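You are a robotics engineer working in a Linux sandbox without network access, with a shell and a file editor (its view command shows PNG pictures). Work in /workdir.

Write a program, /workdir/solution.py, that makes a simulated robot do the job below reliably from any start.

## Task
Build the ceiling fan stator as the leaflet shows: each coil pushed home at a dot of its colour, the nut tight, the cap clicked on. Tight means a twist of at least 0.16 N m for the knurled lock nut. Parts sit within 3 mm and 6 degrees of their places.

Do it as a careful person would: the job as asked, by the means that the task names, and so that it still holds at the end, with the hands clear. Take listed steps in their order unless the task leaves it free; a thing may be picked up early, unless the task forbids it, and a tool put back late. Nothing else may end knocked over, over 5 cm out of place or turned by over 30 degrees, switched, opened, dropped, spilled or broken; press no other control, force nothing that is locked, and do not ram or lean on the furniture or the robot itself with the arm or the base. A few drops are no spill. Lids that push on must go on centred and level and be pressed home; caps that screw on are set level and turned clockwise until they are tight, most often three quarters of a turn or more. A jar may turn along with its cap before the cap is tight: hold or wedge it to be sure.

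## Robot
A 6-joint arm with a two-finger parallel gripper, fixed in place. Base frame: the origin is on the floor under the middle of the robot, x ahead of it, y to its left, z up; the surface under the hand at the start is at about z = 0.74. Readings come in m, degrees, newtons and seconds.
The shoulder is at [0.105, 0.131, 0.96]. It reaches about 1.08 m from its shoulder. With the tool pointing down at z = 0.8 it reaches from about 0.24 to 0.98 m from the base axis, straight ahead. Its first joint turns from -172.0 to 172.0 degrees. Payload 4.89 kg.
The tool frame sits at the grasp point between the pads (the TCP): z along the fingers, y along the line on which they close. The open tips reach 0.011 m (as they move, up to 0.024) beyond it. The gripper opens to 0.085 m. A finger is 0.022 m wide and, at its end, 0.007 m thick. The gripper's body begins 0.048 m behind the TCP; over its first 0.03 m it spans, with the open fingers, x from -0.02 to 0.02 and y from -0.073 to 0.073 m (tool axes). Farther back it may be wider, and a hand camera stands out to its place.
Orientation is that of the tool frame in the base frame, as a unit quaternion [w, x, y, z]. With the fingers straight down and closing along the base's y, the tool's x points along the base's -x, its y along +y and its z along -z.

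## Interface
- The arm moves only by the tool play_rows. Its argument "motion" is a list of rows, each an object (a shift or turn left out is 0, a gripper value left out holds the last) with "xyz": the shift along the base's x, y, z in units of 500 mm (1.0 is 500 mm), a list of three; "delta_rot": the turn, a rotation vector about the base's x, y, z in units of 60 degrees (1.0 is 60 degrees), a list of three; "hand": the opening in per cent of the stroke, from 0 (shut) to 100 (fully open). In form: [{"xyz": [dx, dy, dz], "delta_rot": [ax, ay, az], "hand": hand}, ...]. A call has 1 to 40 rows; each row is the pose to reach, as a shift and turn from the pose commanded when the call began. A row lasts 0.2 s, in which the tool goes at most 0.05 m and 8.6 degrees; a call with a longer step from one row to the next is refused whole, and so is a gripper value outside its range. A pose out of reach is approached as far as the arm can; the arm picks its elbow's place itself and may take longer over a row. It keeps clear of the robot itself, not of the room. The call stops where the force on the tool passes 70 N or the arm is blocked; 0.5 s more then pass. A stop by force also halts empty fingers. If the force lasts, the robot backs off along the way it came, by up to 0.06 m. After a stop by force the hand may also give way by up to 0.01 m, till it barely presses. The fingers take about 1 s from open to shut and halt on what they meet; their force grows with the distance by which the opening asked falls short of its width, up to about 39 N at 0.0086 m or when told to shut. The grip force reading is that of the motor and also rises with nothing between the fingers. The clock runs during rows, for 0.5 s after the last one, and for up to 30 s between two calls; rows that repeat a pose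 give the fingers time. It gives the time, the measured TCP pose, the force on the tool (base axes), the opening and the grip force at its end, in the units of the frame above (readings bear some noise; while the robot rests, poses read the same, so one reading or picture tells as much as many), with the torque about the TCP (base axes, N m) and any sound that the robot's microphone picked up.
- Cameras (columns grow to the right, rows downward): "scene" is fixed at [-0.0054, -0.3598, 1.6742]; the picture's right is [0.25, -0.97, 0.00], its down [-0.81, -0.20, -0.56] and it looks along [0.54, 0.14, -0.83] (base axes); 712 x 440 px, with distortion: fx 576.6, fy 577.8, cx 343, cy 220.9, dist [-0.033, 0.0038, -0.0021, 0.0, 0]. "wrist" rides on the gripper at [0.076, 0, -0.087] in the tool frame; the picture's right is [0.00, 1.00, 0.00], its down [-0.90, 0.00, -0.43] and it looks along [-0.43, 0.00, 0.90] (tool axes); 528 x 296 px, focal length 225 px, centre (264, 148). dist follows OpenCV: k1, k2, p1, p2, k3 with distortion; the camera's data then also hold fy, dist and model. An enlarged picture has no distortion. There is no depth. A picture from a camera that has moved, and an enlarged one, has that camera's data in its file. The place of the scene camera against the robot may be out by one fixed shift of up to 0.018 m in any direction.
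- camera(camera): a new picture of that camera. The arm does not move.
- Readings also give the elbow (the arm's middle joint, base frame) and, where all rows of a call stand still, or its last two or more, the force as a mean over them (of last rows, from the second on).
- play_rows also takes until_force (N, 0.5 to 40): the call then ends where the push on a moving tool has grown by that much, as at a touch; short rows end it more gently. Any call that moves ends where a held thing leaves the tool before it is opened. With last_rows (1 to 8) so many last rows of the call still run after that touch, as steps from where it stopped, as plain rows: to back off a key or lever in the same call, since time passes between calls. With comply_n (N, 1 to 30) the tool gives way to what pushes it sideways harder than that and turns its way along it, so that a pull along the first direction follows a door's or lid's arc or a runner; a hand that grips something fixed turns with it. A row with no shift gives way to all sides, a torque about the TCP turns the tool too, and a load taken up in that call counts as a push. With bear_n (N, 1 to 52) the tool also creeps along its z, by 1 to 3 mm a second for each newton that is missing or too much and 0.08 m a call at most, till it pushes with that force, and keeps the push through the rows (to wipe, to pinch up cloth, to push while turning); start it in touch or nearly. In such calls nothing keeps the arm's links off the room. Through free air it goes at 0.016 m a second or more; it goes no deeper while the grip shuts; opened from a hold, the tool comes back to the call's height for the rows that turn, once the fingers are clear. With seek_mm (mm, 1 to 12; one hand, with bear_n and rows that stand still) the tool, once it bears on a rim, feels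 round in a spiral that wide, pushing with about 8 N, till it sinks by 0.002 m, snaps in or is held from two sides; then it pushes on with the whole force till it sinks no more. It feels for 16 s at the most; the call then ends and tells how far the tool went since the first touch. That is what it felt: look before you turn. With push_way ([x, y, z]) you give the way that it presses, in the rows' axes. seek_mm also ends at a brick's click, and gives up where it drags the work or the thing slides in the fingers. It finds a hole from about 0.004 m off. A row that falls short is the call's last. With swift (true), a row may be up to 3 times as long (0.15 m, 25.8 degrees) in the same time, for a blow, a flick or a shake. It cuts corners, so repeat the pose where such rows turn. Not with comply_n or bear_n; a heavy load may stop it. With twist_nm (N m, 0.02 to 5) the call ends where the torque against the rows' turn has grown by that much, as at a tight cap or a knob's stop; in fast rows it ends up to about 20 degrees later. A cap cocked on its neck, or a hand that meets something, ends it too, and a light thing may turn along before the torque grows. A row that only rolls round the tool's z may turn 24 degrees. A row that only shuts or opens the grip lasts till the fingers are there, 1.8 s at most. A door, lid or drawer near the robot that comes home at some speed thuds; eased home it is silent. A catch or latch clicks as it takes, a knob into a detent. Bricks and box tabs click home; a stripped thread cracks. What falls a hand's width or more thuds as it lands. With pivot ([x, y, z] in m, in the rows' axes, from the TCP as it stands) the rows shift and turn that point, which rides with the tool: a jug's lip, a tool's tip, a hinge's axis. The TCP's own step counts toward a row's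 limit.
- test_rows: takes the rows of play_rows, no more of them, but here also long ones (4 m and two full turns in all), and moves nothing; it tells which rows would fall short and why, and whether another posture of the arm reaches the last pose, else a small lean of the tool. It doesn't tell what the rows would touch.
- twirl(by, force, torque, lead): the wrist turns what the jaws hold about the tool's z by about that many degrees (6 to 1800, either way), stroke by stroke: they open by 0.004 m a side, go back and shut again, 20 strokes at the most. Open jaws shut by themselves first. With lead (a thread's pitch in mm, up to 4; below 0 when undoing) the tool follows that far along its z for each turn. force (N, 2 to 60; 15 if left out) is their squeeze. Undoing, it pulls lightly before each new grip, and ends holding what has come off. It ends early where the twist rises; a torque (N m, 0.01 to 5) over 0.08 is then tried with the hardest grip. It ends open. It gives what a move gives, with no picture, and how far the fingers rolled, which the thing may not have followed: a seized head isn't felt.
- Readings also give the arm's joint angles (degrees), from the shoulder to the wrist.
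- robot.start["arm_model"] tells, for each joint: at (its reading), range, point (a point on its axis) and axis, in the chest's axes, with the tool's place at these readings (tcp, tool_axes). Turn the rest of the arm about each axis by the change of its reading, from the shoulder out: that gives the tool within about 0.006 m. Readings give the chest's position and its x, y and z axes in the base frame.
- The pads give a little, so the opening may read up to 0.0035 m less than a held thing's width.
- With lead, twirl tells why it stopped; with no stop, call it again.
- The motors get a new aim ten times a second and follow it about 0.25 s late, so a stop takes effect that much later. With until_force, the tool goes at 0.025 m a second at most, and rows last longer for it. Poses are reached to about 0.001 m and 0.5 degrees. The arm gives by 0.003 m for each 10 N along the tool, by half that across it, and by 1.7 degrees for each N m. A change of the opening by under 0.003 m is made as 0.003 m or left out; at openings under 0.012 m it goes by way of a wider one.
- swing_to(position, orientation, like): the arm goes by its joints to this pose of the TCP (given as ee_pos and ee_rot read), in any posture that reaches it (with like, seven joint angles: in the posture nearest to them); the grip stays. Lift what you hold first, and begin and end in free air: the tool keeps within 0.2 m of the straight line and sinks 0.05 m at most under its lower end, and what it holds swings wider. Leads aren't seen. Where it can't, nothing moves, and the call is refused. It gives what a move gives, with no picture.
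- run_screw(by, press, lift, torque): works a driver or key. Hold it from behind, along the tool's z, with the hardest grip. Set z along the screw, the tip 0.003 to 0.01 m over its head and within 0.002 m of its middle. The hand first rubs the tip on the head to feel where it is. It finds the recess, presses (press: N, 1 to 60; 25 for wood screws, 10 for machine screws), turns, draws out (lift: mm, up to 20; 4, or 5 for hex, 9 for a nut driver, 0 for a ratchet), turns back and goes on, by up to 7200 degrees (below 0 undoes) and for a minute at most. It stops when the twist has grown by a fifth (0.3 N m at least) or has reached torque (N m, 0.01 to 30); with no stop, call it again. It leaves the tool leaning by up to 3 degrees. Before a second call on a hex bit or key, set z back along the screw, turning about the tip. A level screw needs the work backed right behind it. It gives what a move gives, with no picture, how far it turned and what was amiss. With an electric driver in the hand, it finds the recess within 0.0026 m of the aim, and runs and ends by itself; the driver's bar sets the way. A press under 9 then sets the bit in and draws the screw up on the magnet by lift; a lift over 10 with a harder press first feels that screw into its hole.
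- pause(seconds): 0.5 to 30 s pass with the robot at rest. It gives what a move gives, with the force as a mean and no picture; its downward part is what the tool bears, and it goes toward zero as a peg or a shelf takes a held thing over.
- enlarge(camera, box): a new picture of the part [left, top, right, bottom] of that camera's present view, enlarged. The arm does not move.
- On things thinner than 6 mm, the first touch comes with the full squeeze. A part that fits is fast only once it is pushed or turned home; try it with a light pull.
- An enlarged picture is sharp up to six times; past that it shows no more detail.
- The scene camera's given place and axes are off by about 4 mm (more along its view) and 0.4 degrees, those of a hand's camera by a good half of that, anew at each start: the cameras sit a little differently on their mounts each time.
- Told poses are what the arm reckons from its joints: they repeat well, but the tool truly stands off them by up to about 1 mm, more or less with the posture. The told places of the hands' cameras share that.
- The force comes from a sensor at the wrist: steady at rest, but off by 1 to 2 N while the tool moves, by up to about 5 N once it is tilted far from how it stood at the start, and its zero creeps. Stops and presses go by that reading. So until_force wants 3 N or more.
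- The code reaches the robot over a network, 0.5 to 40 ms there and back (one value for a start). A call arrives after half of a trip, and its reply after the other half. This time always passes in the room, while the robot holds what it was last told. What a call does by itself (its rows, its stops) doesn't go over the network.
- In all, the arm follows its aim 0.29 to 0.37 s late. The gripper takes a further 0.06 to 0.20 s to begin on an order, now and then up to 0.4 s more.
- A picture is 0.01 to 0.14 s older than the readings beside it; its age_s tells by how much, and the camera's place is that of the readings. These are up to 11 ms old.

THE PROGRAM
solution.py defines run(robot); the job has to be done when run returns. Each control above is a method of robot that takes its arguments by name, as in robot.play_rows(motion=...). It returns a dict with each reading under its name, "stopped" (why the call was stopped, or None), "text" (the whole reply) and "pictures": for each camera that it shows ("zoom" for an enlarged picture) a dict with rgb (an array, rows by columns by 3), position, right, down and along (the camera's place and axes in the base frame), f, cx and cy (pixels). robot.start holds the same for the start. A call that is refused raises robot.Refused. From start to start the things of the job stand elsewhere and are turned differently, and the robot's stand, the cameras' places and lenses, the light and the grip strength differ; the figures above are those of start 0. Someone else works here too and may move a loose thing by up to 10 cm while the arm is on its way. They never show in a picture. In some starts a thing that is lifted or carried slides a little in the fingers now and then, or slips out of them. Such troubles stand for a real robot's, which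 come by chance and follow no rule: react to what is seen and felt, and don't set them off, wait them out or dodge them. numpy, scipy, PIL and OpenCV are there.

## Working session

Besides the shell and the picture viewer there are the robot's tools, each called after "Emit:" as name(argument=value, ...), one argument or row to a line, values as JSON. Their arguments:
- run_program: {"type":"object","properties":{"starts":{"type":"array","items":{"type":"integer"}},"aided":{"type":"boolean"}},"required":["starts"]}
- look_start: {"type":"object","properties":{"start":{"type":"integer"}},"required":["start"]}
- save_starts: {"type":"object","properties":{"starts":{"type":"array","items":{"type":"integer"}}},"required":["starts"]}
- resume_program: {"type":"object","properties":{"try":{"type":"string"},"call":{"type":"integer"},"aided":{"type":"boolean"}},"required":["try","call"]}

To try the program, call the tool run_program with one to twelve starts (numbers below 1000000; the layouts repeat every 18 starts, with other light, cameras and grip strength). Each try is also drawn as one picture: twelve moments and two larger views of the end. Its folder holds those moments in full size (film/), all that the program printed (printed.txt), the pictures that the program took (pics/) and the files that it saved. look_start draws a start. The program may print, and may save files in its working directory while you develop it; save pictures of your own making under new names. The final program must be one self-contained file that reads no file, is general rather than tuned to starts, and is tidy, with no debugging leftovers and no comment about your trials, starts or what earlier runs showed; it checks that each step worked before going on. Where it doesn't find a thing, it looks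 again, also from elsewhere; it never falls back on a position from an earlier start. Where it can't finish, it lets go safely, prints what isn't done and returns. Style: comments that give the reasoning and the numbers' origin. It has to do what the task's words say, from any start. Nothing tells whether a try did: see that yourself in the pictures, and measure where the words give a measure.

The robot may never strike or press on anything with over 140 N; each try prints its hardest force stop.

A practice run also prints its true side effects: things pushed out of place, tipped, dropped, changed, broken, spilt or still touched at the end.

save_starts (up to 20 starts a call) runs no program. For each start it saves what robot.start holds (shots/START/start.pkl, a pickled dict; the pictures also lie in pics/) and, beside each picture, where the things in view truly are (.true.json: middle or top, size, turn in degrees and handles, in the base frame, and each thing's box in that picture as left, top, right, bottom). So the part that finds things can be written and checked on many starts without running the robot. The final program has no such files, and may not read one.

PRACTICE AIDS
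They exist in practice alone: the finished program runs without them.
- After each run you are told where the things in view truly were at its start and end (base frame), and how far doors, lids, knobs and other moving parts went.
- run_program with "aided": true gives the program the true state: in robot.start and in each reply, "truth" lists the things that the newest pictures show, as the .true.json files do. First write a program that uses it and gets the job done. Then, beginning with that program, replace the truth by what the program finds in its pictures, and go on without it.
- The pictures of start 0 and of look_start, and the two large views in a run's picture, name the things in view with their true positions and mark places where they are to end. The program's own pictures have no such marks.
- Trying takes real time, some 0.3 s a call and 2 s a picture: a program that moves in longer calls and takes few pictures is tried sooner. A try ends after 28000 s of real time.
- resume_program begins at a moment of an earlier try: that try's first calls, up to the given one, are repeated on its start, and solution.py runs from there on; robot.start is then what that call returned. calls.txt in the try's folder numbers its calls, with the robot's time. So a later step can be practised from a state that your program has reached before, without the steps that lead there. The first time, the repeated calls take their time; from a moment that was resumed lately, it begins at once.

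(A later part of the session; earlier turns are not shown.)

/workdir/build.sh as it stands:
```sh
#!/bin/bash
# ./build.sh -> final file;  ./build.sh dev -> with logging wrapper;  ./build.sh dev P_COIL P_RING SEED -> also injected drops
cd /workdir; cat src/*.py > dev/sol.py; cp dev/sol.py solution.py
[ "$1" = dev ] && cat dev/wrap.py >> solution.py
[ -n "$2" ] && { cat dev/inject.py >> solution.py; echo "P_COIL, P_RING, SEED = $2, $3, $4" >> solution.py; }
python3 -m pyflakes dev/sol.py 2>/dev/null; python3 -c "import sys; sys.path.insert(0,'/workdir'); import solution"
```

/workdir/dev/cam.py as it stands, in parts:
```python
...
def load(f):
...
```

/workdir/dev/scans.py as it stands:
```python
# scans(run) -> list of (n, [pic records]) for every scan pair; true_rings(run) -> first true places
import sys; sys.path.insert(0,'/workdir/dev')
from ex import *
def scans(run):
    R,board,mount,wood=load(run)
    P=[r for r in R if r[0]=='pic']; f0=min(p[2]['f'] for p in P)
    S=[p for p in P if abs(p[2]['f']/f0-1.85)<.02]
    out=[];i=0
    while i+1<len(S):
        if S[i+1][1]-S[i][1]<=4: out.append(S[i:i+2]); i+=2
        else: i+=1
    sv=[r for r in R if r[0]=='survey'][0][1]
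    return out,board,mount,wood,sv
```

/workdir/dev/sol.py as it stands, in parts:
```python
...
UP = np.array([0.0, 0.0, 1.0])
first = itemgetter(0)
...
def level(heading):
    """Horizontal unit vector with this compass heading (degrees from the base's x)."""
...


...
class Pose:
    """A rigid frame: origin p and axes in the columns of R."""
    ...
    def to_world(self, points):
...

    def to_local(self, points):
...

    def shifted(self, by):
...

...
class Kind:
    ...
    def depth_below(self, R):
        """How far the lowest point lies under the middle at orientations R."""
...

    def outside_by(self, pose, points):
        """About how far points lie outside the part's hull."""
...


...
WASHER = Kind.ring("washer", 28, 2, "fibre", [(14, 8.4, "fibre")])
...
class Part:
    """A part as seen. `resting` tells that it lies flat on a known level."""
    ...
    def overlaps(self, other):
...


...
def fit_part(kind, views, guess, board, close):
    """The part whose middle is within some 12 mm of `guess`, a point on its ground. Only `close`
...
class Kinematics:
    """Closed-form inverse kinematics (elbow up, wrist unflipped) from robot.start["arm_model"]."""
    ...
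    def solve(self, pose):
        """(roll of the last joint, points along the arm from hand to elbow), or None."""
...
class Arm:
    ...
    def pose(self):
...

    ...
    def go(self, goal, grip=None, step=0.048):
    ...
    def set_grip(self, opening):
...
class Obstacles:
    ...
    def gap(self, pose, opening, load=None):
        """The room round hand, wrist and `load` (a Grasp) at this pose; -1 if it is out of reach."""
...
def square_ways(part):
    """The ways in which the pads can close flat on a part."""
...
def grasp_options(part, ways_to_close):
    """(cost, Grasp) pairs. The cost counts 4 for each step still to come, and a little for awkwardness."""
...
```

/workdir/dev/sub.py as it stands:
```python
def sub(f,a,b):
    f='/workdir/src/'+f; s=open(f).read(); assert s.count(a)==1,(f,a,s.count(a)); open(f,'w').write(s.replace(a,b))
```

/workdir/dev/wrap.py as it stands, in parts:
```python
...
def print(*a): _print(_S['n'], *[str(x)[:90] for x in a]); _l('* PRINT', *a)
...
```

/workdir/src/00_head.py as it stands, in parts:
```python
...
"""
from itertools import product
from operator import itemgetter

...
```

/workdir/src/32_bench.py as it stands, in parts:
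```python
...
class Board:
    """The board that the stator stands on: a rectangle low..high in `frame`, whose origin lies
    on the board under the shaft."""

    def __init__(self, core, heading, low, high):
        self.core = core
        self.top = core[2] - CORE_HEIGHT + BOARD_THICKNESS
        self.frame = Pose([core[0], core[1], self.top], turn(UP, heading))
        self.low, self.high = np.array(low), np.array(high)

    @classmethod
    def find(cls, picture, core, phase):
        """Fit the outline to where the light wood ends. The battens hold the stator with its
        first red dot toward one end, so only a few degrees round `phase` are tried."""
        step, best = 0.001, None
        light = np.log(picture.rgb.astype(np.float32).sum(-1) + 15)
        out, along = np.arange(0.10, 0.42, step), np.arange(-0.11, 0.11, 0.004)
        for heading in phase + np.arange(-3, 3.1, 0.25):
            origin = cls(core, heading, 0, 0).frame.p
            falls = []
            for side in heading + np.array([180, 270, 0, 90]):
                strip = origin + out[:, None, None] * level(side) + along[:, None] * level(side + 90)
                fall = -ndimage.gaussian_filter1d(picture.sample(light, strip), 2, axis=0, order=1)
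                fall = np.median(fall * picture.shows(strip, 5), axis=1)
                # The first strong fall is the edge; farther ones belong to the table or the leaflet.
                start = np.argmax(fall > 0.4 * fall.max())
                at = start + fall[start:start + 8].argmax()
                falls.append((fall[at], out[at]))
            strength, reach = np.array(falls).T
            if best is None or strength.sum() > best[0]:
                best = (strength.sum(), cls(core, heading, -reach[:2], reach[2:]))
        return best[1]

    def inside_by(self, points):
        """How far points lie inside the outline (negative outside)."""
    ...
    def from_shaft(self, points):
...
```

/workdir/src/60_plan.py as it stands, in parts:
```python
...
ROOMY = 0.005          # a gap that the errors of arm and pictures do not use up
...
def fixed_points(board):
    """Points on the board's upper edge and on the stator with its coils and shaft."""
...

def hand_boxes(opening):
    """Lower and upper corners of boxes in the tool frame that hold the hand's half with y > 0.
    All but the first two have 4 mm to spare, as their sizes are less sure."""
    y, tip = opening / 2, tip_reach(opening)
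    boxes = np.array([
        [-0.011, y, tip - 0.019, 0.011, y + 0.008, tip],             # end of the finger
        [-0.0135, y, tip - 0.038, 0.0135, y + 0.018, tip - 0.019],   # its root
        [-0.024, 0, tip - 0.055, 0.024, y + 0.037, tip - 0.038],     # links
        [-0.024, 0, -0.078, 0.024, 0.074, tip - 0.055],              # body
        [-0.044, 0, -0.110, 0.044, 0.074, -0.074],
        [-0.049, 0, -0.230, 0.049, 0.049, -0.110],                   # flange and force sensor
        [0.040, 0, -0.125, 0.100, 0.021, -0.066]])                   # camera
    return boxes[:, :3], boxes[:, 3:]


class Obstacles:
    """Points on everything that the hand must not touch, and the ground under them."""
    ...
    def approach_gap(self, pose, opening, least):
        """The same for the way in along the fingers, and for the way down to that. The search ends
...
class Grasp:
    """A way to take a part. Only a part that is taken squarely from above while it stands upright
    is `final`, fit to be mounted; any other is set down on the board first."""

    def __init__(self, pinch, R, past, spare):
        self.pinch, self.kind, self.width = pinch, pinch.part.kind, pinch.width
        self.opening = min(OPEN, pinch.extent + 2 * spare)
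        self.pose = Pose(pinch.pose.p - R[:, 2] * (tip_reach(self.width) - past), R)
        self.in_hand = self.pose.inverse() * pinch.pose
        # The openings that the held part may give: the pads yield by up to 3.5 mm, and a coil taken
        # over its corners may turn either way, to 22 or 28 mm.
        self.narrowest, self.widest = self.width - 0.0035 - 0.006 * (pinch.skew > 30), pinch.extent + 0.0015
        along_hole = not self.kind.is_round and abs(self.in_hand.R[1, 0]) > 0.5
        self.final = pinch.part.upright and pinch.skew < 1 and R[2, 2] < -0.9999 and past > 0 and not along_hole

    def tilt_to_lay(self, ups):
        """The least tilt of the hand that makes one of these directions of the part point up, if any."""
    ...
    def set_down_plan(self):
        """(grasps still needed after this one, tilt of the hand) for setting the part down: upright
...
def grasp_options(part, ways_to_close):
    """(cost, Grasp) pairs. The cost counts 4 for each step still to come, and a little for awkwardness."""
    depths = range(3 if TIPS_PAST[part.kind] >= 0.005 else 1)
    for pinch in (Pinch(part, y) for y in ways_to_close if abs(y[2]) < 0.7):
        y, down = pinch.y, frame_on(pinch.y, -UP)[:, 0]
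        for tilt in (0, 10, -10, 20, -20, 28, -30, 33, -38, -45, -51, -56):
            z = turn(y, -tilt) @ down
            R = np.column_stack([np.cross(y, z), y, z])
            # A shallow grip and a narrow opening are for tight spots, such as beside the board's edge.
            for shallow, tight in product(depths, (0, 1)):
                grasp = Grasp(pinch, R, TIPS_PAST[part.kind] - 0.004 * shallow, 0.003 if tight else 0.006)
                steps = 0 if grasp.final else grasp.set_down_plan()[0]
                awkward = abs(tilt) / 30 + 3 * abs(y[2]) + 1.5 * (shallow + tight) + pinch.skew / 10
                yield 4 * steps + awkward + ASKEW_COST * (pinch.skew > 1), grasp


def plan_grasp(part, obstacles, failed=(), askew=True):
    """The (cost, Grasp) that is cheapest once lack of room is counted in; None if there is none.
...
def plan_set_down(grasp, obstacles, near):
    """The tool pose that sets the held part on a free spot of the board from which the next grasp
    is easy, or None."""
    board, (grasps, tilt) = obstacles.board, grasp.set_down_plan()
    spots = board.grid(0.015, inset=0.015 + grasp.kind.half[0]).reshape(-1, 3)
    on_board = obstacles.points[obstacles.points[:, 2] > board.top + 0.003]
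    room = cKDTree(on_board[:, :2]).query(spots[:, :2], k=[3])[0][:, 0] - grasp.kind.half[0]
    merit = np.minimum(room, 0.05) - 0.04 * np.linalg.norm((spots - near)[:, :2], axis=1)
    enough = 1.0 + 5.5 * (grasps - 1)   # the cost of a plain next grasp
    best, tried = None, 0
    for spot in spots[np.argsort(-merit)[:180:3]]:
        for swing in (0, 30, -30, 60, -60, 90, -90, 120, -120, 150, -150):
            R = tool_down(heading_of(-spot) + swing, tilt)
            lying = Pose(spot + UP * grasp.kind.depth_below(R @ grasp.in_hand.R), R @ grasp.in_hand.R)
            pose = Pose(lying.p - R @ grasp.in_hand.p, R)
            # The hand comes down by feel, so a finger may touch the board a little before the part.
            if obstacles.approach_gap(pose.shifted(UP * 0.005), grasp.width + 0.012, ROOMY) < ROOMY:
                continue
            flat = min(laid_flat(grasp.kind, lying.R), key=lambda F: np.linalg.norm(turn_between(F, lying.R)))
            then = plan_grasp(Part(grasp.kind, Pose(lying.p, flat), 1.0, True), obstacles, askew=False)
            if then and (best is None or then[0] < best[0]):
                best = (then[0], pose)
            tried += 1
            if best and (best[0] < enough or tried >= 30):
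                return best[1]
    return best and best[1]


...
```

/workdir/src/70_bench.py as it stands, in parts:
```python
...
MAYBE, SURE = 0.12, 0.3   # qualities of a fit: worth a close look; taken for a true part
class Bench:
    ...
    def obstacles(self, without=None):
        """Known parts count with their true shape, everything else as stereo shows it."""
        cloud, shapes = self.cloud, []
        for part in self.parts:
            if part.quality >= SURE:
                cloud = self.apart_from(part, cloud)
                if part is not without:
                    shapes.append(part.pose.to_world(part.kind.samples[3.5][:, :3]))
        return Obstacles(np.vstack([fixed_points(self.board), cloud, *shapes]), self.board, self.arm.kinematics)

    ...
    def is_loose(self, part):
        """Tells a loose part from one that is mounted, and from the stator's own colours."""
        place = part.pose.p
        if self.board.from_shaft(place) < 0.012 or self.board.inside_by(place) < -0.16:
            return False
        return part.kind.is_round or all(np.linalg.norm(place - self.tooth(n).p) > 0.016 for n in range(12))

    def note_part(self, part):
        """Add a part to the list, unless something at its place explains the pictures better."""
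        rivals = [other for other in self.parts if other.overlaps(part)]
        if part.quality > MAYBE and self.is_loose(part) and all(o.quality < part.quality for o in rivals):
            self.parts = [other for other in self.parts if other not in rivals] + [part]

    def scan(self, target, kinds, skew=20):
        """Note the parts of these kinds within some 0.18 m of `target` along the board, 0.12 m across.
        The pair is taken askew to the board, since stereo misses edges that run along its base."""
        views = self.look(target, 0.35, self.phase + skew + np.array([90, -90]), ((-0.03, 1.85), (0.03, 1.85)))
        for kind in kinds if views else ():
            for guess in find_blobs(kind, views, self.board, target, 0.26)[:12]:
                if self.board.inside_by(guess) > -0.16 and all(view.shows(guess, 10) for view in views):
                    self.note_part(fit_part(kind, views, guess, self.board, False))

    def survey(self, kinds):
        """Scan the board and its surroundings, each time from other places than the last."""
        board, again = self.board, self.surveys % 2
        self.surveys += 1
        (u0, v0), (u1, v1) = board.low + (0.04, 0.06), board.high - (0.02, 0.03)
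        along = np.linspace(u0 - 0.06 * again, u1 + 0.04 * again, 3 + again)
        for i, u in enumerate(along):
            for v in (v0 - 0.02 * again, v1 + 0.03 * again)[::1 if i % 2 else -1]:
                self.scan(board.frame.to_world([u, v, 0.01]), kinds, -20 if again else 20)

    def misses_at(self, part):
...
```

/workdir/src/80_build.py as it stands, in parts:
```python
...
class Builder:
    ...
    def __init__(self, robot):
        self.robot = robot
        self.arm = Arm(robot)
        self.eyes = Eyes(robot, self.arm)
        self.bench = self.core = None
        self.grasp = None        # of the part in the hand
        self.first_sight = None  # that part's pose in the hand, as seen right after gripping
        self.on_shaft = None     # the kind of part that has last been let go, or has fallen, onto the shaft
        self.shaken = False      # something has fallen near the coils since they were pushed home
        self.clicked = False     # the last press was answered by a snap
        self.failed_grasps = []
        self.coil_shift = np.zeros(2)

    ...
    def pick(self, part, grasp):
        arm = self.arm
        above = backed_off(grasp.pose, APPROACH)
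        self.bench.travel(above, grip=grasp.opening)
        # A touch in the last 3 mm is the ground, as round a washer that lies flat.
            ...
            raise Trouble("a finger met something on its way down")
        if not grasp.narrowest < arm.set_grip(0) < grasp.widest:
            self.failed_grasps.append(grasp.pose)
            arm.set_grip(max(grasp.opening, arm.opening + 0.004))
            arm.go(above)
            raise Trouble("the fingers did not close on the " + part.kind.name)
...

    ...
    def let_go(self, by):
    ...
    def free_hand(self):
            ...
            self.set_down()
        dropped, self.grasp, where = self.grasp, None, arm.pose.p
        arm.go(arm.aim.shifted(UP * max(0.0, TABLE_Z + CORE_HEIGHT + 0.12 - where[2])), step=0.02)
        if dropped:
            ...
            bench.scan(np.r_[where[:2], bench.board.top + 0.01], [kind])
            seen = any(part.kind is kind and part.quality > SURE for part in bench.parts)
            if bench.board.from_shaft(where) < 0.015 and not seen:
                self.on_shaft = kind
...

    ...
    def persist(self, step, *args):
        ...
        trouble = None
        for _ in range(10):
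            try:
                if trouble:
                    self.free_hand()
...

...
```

```bash
cd /workdir && rm -rf /tmp/src_021 && cp -r src /tmp/src_021 && python - <<'E'
import sys; sys.path.insert(0,'/workdir/dev')
from sub import sub
# 1. leaflet
sub('32_bench.py','''    """The board that the stator stands on: a rectangle low..high in `frame`, whose origin lies
    on the board under the shaft."""''','''    """The board that the stator stands on: a rectangle low..high in `frame`, whose origin lies
    on the board under the shaft and whose y points to the robot's side."""''')
sub('32_bench.py','''        for heading in phase + np.arange(-3, 3.1, 0.25):
''','''        for heading in phase + 180 * (level(phase + 90) @ core > 0) + np.arange(-3, 3.1, 0.25):
''')
sub('60_plan.py','''def hand_boxes(opening):''','''def leaflet_points(board, cloud):
    """The leaflet leans back by 30 degrees behind the board and is 0.26 m high, but the scans show
    only its foot. It is continued from there, also sideways, where the wall stands behind it."""
    slope, behind = np.tan(np.radians(30)), board.low[1] - 0.02
    u, v, z = board.frame.to_local(cloud).T
    seen = (v < behind) & (z > 0.02)
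    u, feet = np.r_[u[seen], 0.0], np.r_[(v + slope * z)[seen], behind]
    points = []
    for place in np.arange(board.low[0] - 0.25, board.high[0] + 0.25, 0.01):
        foot = np.median(feet[np.argsort(np.abs(u - place))[:200]])
        points += [(place, foot - slope * height, height) for height in np.arange(0.05, 0.265, 0.01)]
    return board.frame.to_world(np.array(points))


def hand_boxes(opening):''')
sub('70_bench.py','''        cloud, shapes = self.cloud, []
''','''        cloud, shapes = self.cloud, [fixed_points(self.board), leaflet_points(self.board, self.cloud)]
''')
sub('70_bench.py','''Obstacles(np.vstack([fixed_points(self.board), cloud, *shapes]), ''','''Obstacles(np.vstack([cloud, *shapes]), ''')
# 3. survey
sub('70_bench.py','''        along = np.linspace(u0 - 0.06 * again, u1 + 0.04 * again, 3 + again)
        for i, u in enumerate(along):
            for v in (v0 - 0.02 * again, v1 + 0.03 * again)[::1 if i % 2 else -1]:
''','''        along = np.linspace(u0 - 0.06 * again, u1 + 0.04 * again, 3 + again)
        across = np.linspace(v0 - 0.02 * again, v1 + 0.03 * again, 2 + again)
        for i, u in enumerate(along):
            for v in across[::1 if i % 2 else -1]:
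''')
# 4. rivals
sub('70_bench.py','''    def note_part(self, part):
        """Add a part to the list, unless something at its place explains the pictures better."""
        rivals = [other for other in self.parts if other.overlaps(part)]
''','''    def note_part(self, part, kinds):
        """Add a part to the list, unless one of these kinds at its place explains the pictures better."""
        rivals = [other for other in self.parts if other.kind in kinds and other.overlaps(part)]
''')
sub('70_bench.py','''self.note_part(fit_part(kind, views, guess, self.board, False))''','''self.note_part(fit_part(kind, views, guess, self.board, False), kinds)''')
# 5. floating
sub('70_bench.py','''        """Tells a loose part from one that is mounted, and from the stator's own colours."""
        place = part.pose.p
        if self.board.from_shaft(place) < 0.012 or self.board.inside_by(place) < -0.16:
            return False
''','''        """Tells a loose part from one that is mounted, from the stator's own colours, and from the
        top of some tall thing beside the board."""
        place, board = part.pose.p, self.board
        if board.from_shaft(place) < 0.012 or board.inside_by(place) < -0.16:
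            return False
        if board.inside_by(place) < 0 and place[2] - part.kind.depth_below(part.pose.R) > board.top + 0.015:
            return False
''')
# 6. failed picks
sub('80_build.py','''        if not grasp.narrowest < arm.set_grip(0) < grasp.widest:
            self.failed_grasps.append(grasp.pose)
''','''        if not grasp.narrowest < arm.set_grip(0) < grasp.widest:
            self.failed_grasps.append(grasp.pose)
            self.bench.misses.append(part.pose.p)
''')
sub('80_build.py','''        self.failed_grasps = []
''','''        self.failed_grasps = deque(maxlen=4)   # after four others, a grasp gets a second chance
''')
sub('00_head.py','''from itertools import product
''','''from collections import deque
from itertools import product
''')
# 2. free_hand
sub('80_build.py','''        dropped, self.grasp, where = self.grasp, None, arm.pose.p
        arm.go(''','''        dropped, where = self.grasp, arm.pose.p
        if dropped:
            self.let_go(0.0)   # the emptied fingers may have shut on the shaft or on a tooth
        arm.go(''')
sub('80_build.py','''            seen = any(part.kind is kind and part.quality > SURE for part in bench.parts)
''','''            seen = any(part.kind is kind and part.quality > SURE and bench.board.inside_by(part.pose.p) > 0
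                       for part in bench.parts)
''')
sub('80_build.py','''        for _ in range(10):
            try:
                if trouble:''','''        for _ in range(14):
            try:
                if trouble:''')
# 7. washer
sub('60_plan.py','''    """A way to take a part. Only a part that is taken squarely from above while it stands upright
    is `final`, fit to be mounted; any other is set down on the board first."""''','''    """A way to take a part. Only a part that is taken squarely from above while it stands upright
    is `final`, fit to be mounted; any other is set down on the board first. The washer is too
    thin for that, but its wide hole passes the shaft even if it is held a little aslant."""''')
sub('60_plan.py','''        self.final = pinch.part.upright and pinch.skew < 1 and R[2, 2] < -0.9999 and past > 0 and not along_hole
''','''        self.final = pinch.part.upright and pinch.skew < 1 and R[2, 2] < -0.9999 and past > 0 and not along_hole
        self.final |= self.kind is WASHER and abs(self.in_hand.R[2, 2]) > 0.975
''')
sub('60_plan.py','''            # The hand comes down by feel, so a finger may touch the board a little before the part.
            if obstacles.approach_gap(pose.shifted(UP * 0.005), grasp.width + 0.012, ROOMY) < ROOMY:
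''','''            # The hand comes down by feel, so a finger may touch the board a little before the part.
            early = UP * (0.011 if grasp.kind is WASHER else 0.005)
            if obstacles.approach_gap(pose.shifted(early), grasp.width + 0.012, ROOMY) < ROOMY:
''')
E
./build.sh && cat > /tmp/a7.py <<'E'
import sys; sys.path.insert(0,'/workdir/dev')
from scans import *
import time
run='021_start69'
R,board,mount,wood=load(run); st=pickle.load(open('/workdir/shots/15/start.pkl','rb')); K=Kinematics(st)
cloud=[r for r in R if r[0]=='survey'][0][2]
for r in R:
    if r[0]=='examine' and r[2]=='washer' and r[4]:
        part=Part(WASHER,Pose(r[4][0],r[4][1]),r[4][2],r[4][3]); c=r[5]; c=c[WASHER.outside_by(part.pose,c)>.011]
        t=time.time(); lp=leaflet_points(board,cloud); t=time.time()-t
        ob=Obstacles(np.vstack([c,fixed_points(board),lp]),board,K)
        cost,g=plan_grasp(part,ob)
        print(r[1],'part tilt %.0f'%np.degrees(np.arccos(abs(part.pose.R[2,2]))),'cost %.1f'%cost,g.final,'tilt %.0f lean %.0f'%(np.degrees(np.arcsin(-g.pose.R[2,0])),np.degrees(np.arcsin(g.pose.R[2,1]))),'off %.0f'%np.degrees(np.arccos(min(1,abs(g.in_hand.R[2,2])))),'gap %.4f'%ob.approach_gap(g.pose,g.opening,-1),'%.3f'%t)
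E
python /tmp/a7.py
```

```text
728 part tilt 0 cost 0.0 True tilt 0 lean -0 off 0 gap 0.0120 0.012
747 part tilt 44 cost 4.5 False tilt -10 lean -0 off 34 gap 0.0097 0.007
766 part tilt 44 cost 4.5 False tilt -10 lean -0 off 34 gap 0.0098 0.006
785 part tilt 45 cost 4.5 False tilt -10 lean -0 off 35 gap 0.0099 0.006
804 part tilt 44 cost 4.5 False tilt -10 lean -0 off 34 gap 0.0099 0.006
823 part tilt 45 cost 4.6 False tilt 0 lean 0 off 45 gap 0.0092 0.006
842 part tilt 44 cost 4.6 False tilt 0 lean 0 off 44 gap 0.0077 0.006
860 part tilt 47 cost 4.5 False tilt 0 lean 0 off 47 gap 0.0120 0.006
879 part tilt 47 cost 4.5 False tilt -0 lean 0 off 47 gap 0.0080 0.006
898 part tilt 46 cost 4.5 False tilt -0 lean 0 off 46 gap 0.0113 0.006
911 part tilt 0 cost 4.2 True tilt 0 lean 0 off 0 gap 0.0022 0.006
932 part tilt nan cost 4.2 True tilt -0 lean -0 off 0 gap 0.0022 0.006
951 part tilt 0 cost 4.2 True tilt -0 lean 0 off 0 gap 0.0022 0.006
971 part tilt 0 cost 4.2 True tilt -0 lean 0 off 0 gap 0.0022 0.006
990 part tilt 0 cost 4.2 True tilt -0 lean 0 off 0 gap 0.0022 0.006
1010 part tilt 0 cost 4.2 True tilt -0 lean -0 off 0 gap 0.0022 0.005
1028 part tilt 0 cost 4.2 True tilt -0 lean -0 off 0 gap 0.0022 0.005/tmp/a7.py:13: RuntimeWarning: invalid value encountered in arccos
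  print(r[1],'part tilt %.0f'%np.degrees(np.arccos(abs(part.pose.R[2,2]))),'cost %.1f'%cost,g.final,'tilt %.0f lean %.0f'%(np.degrees(np.arcsin(-g.pose.R[2,0])),np.degrees(np.arcsin(g.pose.R[2,1]))),'off %.0f'%np.degrees(np.arccos(min(1,abs(g.in_hand.R[2,2])))),'gap %.4f'%ob.approach_gap(g.pose,g.opening,-1),'%.3f'%t)
```

```bash
cd /workdir && python - <<'E'
import sys; sys.path.insert(0,'/workdir/dev')
from sub import sub
sub('60_plan.py','''                steps = 0 if grasp.final else grasp.set_down_plan()[0]
''','''                # A washer that has been set down flat takes several tries to pick up.
                steps = 0 if grasp.final else grasp.set_down_plan()[0] + 2 * (part.kind is WASHER)
''')
E
./build.sh && python /tmp/a7.py 2>/dev/null | head -11
```

```text
728 part tilt 0 cost 0.0 True tilt 0 lean -0 off 0 gap 0.0120 0.006
747 part tilt 44 cost 12.5 False tilt -10 lean -0 off 34 gap 0.0097 0.006
766 part tilt 44 cost 12.5 False tilt -10 lean -0 off 34 gap 0.0098 0.006
785 part tilt 45 cost 12.5 False tilt -10 lean -0 off 35 gap 0.0099 0.006
804 part tilt 44 cost 12.5 False tilt -10 lean -0 off 34 gap 0.0099 0.006
823 part tilt 45 cost 12.6 False tilt 0 lean 0 off 45 gap 0.0092 0.006
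842 part tilt 44 cost 12.6 False tilt 0 lean 0 off 44 gap 0.0077 0.006
860 part tilt 47 cost 12.5 False tilt 0 lean 0 off 47 gap 0.0120 0.006
879 part tilt 47 cost 12.5 False tilt -0 lean 0 off 47 gap 0.0080 0.006
898 part tilt 46 cost 12.5 False tilt -0 lean 0 off 46 gap 0.0113 0.006
911 part tilt 0 cost 4.2 True tilt 0 lean 0 off 0 gap 0.0022 0.005
```

```bash
cd /workdir && cat >> /tmp/a7.py <<'E'
        if r[1] in (747,860):
            for cost,g in sorted(grasp_options(part,square_ways(part)),key=first):
                if g.final and cost<3.3: print('    cost %.1f tilt %.0f lean %.0f gap %.4f %.4f'%(cost,np.degrees(np.arcsin(-g.pose.R[2,0])),np.degrees(np.arcsin(g.pose.R[2,1])),ob.gap(g.pose,g.opening),ob.approach_gap(g.pose,g.opening,-1)),K.solve(g.pose) and round(K.solve(g.pose)[0]), board.frame.to_local(K.solve(g.pose)[1][0]).round(2) if K.solve(g.pose) else '')
E
python /tmp/a7.py 2>/dev/null | head -40
```

```text
728 part tilt 0 cost 0.0 True tilt 0 lean -0 off 0 gap 0.0120 0.006
747 part tilt 44 cost 12.5 False tilt -10 lean -0 off 34 gap 0.0097 0.006
    cost 1.1 tilt 33 lean 0 gap -0.0189 -0.0189 -158 [-0.37 -0.09  0.23]
    cost 1.3 tilt -38 lean -0 gap -0.0194 -0.0194 20 [-0.38 -0.1   0.22]
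    cost 1.5 tilt -45 lean -0 gap -0.0194 -0.0194 18 [-0.4  -0.12  0.2 ]
    cost 1.5 tilt -29 lean 10 gap -0.0197 -0.0197 7 [-0.37 -0.07  0.23]
    cost 1.5 tilt -29 lean -10 gap -0.0055 -0.0078 38 [-0.35 -0.09  0.23]
    cost 1.6 tilt 32 lean -10 gap -1.0000 -1.0000 -174 [-0.38 -0.08  0.23]
    cost 1.6 tilt 32 lean 10 gap -0.0146 -0.0146 -143 [-0.36 -0.1   0.23]
    cost 1.7 tilt -51 lean -0 gap -0.0194 -0.0194 16 [-0.41 -0.13  0.18]
    cost 1.8 tilt -37 lean 10 gap -0.0211 -0.0211 5 [-0.39 -0.1   0.21]
    cost 1.8 tilt -37 lean -10 gap -0.0199 -0.0199 35 [-0.38 -0.11  0.21]
    cost 1.9 tilt -56 lean -0 gap -0.0172 -1.0000 14 [-0.42 -0.14  0.16]
    cost 2.0 tilt 26 lean -20 gap -1.0000 -1.0000 171 [-0.39 -0.07  0.23]
    cost 2.0 tilt 26 lean 20 gap -0.0049 -0.0103 -128 [-0.35 -0.11  0.23]
    cost 2.0 tilt -28 lean 20 gap -0.0238 -0.0238 -9 [-0.39 -0.08  0.22]
    cost 2.0 tilt -28 lean -20 gap -0.0118 -0.0118 52 [-0.36 -0.11  0.22]
    cost 2.0 tilt -44 lean 10 gap -0.0223 -0.0223 3 [-0.4  -0.12  0.19]
    cost 2.0 tilt -44 lean -10 gap -0.0199 -0.0199 32 [-0.4  -0.12  0.19]
    cost 2.1 tilt -0 lean -44 gap -0.0225 -0.0225 108 [-0.39 -0.11  0.2 ]
    cost 2.1 tilt -0 lean 44 gap -0.0225 -0.0225 -72 [-0.39 -0.11  0.2 ]
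    cost 2.1 tilt 31 lean -20 gap -1.0000 -1.0000 170 [-0.39 -0.09  0.22]
    cost 2.1 tilt 31 lean 20 gap -0.0169 -0.0169 -129 [-0.37 -0.11  0.22]
    cost 2.2 tilt -50 lean 10 gap -0.0242 -0.0242 1 [-0.4  -0.14  0.17]
    cost 2.2 tilt -50 lean -10 gap -0.0199 -0.0199 30 [-0.42 -0.13  0.17]
    cost 2.3 tilt -35 lean 20 gap -0.0238 -0.0238 -11 [-0.39 -0.11  0.2 ]
    cost 2.3 tilt -35 lean -20 gap -0.0222 -0.0222 49 [-0.39 -0.11  0.2 ]
    cost 2.3 tilt -7 lean 42 gap -0.0226 -0.0226 -57 [-0.4 -0.1  0.2]
    cost 2.3 tilt 7 lean -42 gap -0.0226 -0.0226 123 [-0.4 -0.1  0.2]
    cost 2.3 tilt 7 lean 42 gap -0.0204 -0.0204 -86 [-0.38 -0.12  0.2 ]
    cost 2.3 tilt -7 lean -42 gap -0.0204 -0.0204 94 [-0.38 -0.12  0.2 ]
    cost 2.4 tilt 24 lean -29 gap -0.0239 -0.0239 154 [-0.4  -0.09  0.21]
    cost 2.4 tilt 24 lean 29 gap -0.0123 -0.0123 -115 [-0.37 -0.12  0.21]
    cost 2.4 tilt 7 lean -44 gap -0.0091 -0.0091 110 [-0.36 -0.14  0.2 ]
    cost 2.4 tilt -7 lean -44 gap -0.0237 -0.0237 107 [-0.42 -0.08  0.2 ]
    cost 2.4 tilt 7 lean 44 gap -0.0237 -0.0237 -73 [-0.42 -0.08  0.2 ]
    cost 2.4 tilt -7 lean 44 gap -0.0099 -0.0104 -70 [-0.36 -0.14  0.2 ]
    cost 2.5 tilt -16 lean 37 gap -0.0229 -0.0229 -41 [-0.4  -0.09  0.21]
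    cost 2.5 tilt 16 lean -37 gap -0.0229 -0.0229 139 [-0.4  -0.09  0.21]
    cost 2.5 tilt -16 lean -37 gap -0.0121 -0.0121 80 [-0.37 -0.12  0.21]
```

```bash
cd /workdir && cat >> /tmp/a7.py <<'E'
            g=[g for c,g in sorted(grasp_options(part,square_ways(part)),key=first) if g.final][1]
            lo,hi=hand_boxes(g.opening); L=g.pose.to_local(ob.points); L[:,1]=abs(L[:,1])
            d=np.maximum(lo-L[:,None],L[:,None]-hi).max(-1); m=d.min(1)<0
            print('IN',m.sum(),d[m].argmin(1),board.frame.to_local(ob.points[m]).round(3)[:12].tolist(), board.frame.to_local(part.pose.p).round(3))
E
python /tmp/a7.py 2>/dev/null | grep -A3 '^IN' | cut -c1-600
```

```text
IN 120 [4 4 4 4 4 4 4 4 4 4 4 4 4 4 4 4 4 4 4 4 4 4 4 4 4 4 4 4 4 4 4 4 5 5 5 5 5
 5 5 5 5 5 5 5 5 5 5 5 5 5 5 5 5 5 5 5 5 5 5 5 5 5 5 5 5 5 5 5 5 5 5 5 5 5
 5 5 5 5 5 5 5 5 5 5 5 5 5 5 5 5 5 5 5 5 5 5 5 5 5 5 5 5 5 5 5 5 5 5 5 5 5
 5 5 5 5 5 5 5 5 5] [[-0.372, -0.026, 0.071], [-0.375, -0.025, 0.073], [-0.377, -0.023, 0.078], [-0.374, -0.024, 0.076], [-0.394, -0.013, 0.081], [-0.381, -0.024, 0.081], [-0.376, -0.025, 0.079], [-0.371, -0.025, 0.08], [-0.394, -0.013, 0.084], [-0.391, -0.015, 0.082], [-0.381, -0.026, 0.083], [-0.38, -0.025, 0.082]] [-0.268  0.017  0.01 ]
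--
IN 453 [4 4 4 4 4 4 4 4 4 4 4 4 4 4 4 4 4 4 4 4 4 4 3 4 4 4 4 4 4 4 4 4 4 4 4 4 4
 4 4 4 4 4 4 4 4 4 5 4 4 5 5 5 4 4 5 5 4 4 4 4 4 5 4 4 4 5 5 5 5 5 5 4 4 4
 4 4 5 5 5 4 4 4 5 5 5 5 5 5 5 5 5 5 5 5 5 5 4 4 5 5 5 5 5 5 5 5 5 4 4 4 4
 5 5 5 5 5 5 5 4 4 4 5 5 5 5 5 5 5 5 5 5 5 5 4 5 5 5 4 5 5 5 5 5 5 5 5 5 5
```

```bash
cd /workdir && grep -n 'P_RING *=\|SEED *=\|P_COIL *=' runs/021_start59/solution.py; cat build.sh
```

```text
1859:P_COIL, P_RING, SEED = 0.1, 0.6, 2
#!/bin/bash
# ./build.sh -> final file;  ./build.sh dev -> with logging wrapper;  ./build.sh dev P_COIL P_RING SEED -> also injected drops
cd /workdir; cat src/*.py > dev/sol.py; cp dev/sol.py solution.py
[ "$1" = dev ] && cat dev/wrap.py >> solution.py
[ -n "$2" ] && { cat dev/inject.py >> solution.py; echo "P_COIL, P_RING, SEED = $2, $3, $4" >> solution.py; }
python3 -m pyflakes dev/sol.py 2>/dev/null; python3 -c "import sys; sys.path.insert(0,'/workdir'); import solution"
```

```bash
cd /workdir && ./build.sh dev 0.08 0.55 3
```

```text
(no output)
```

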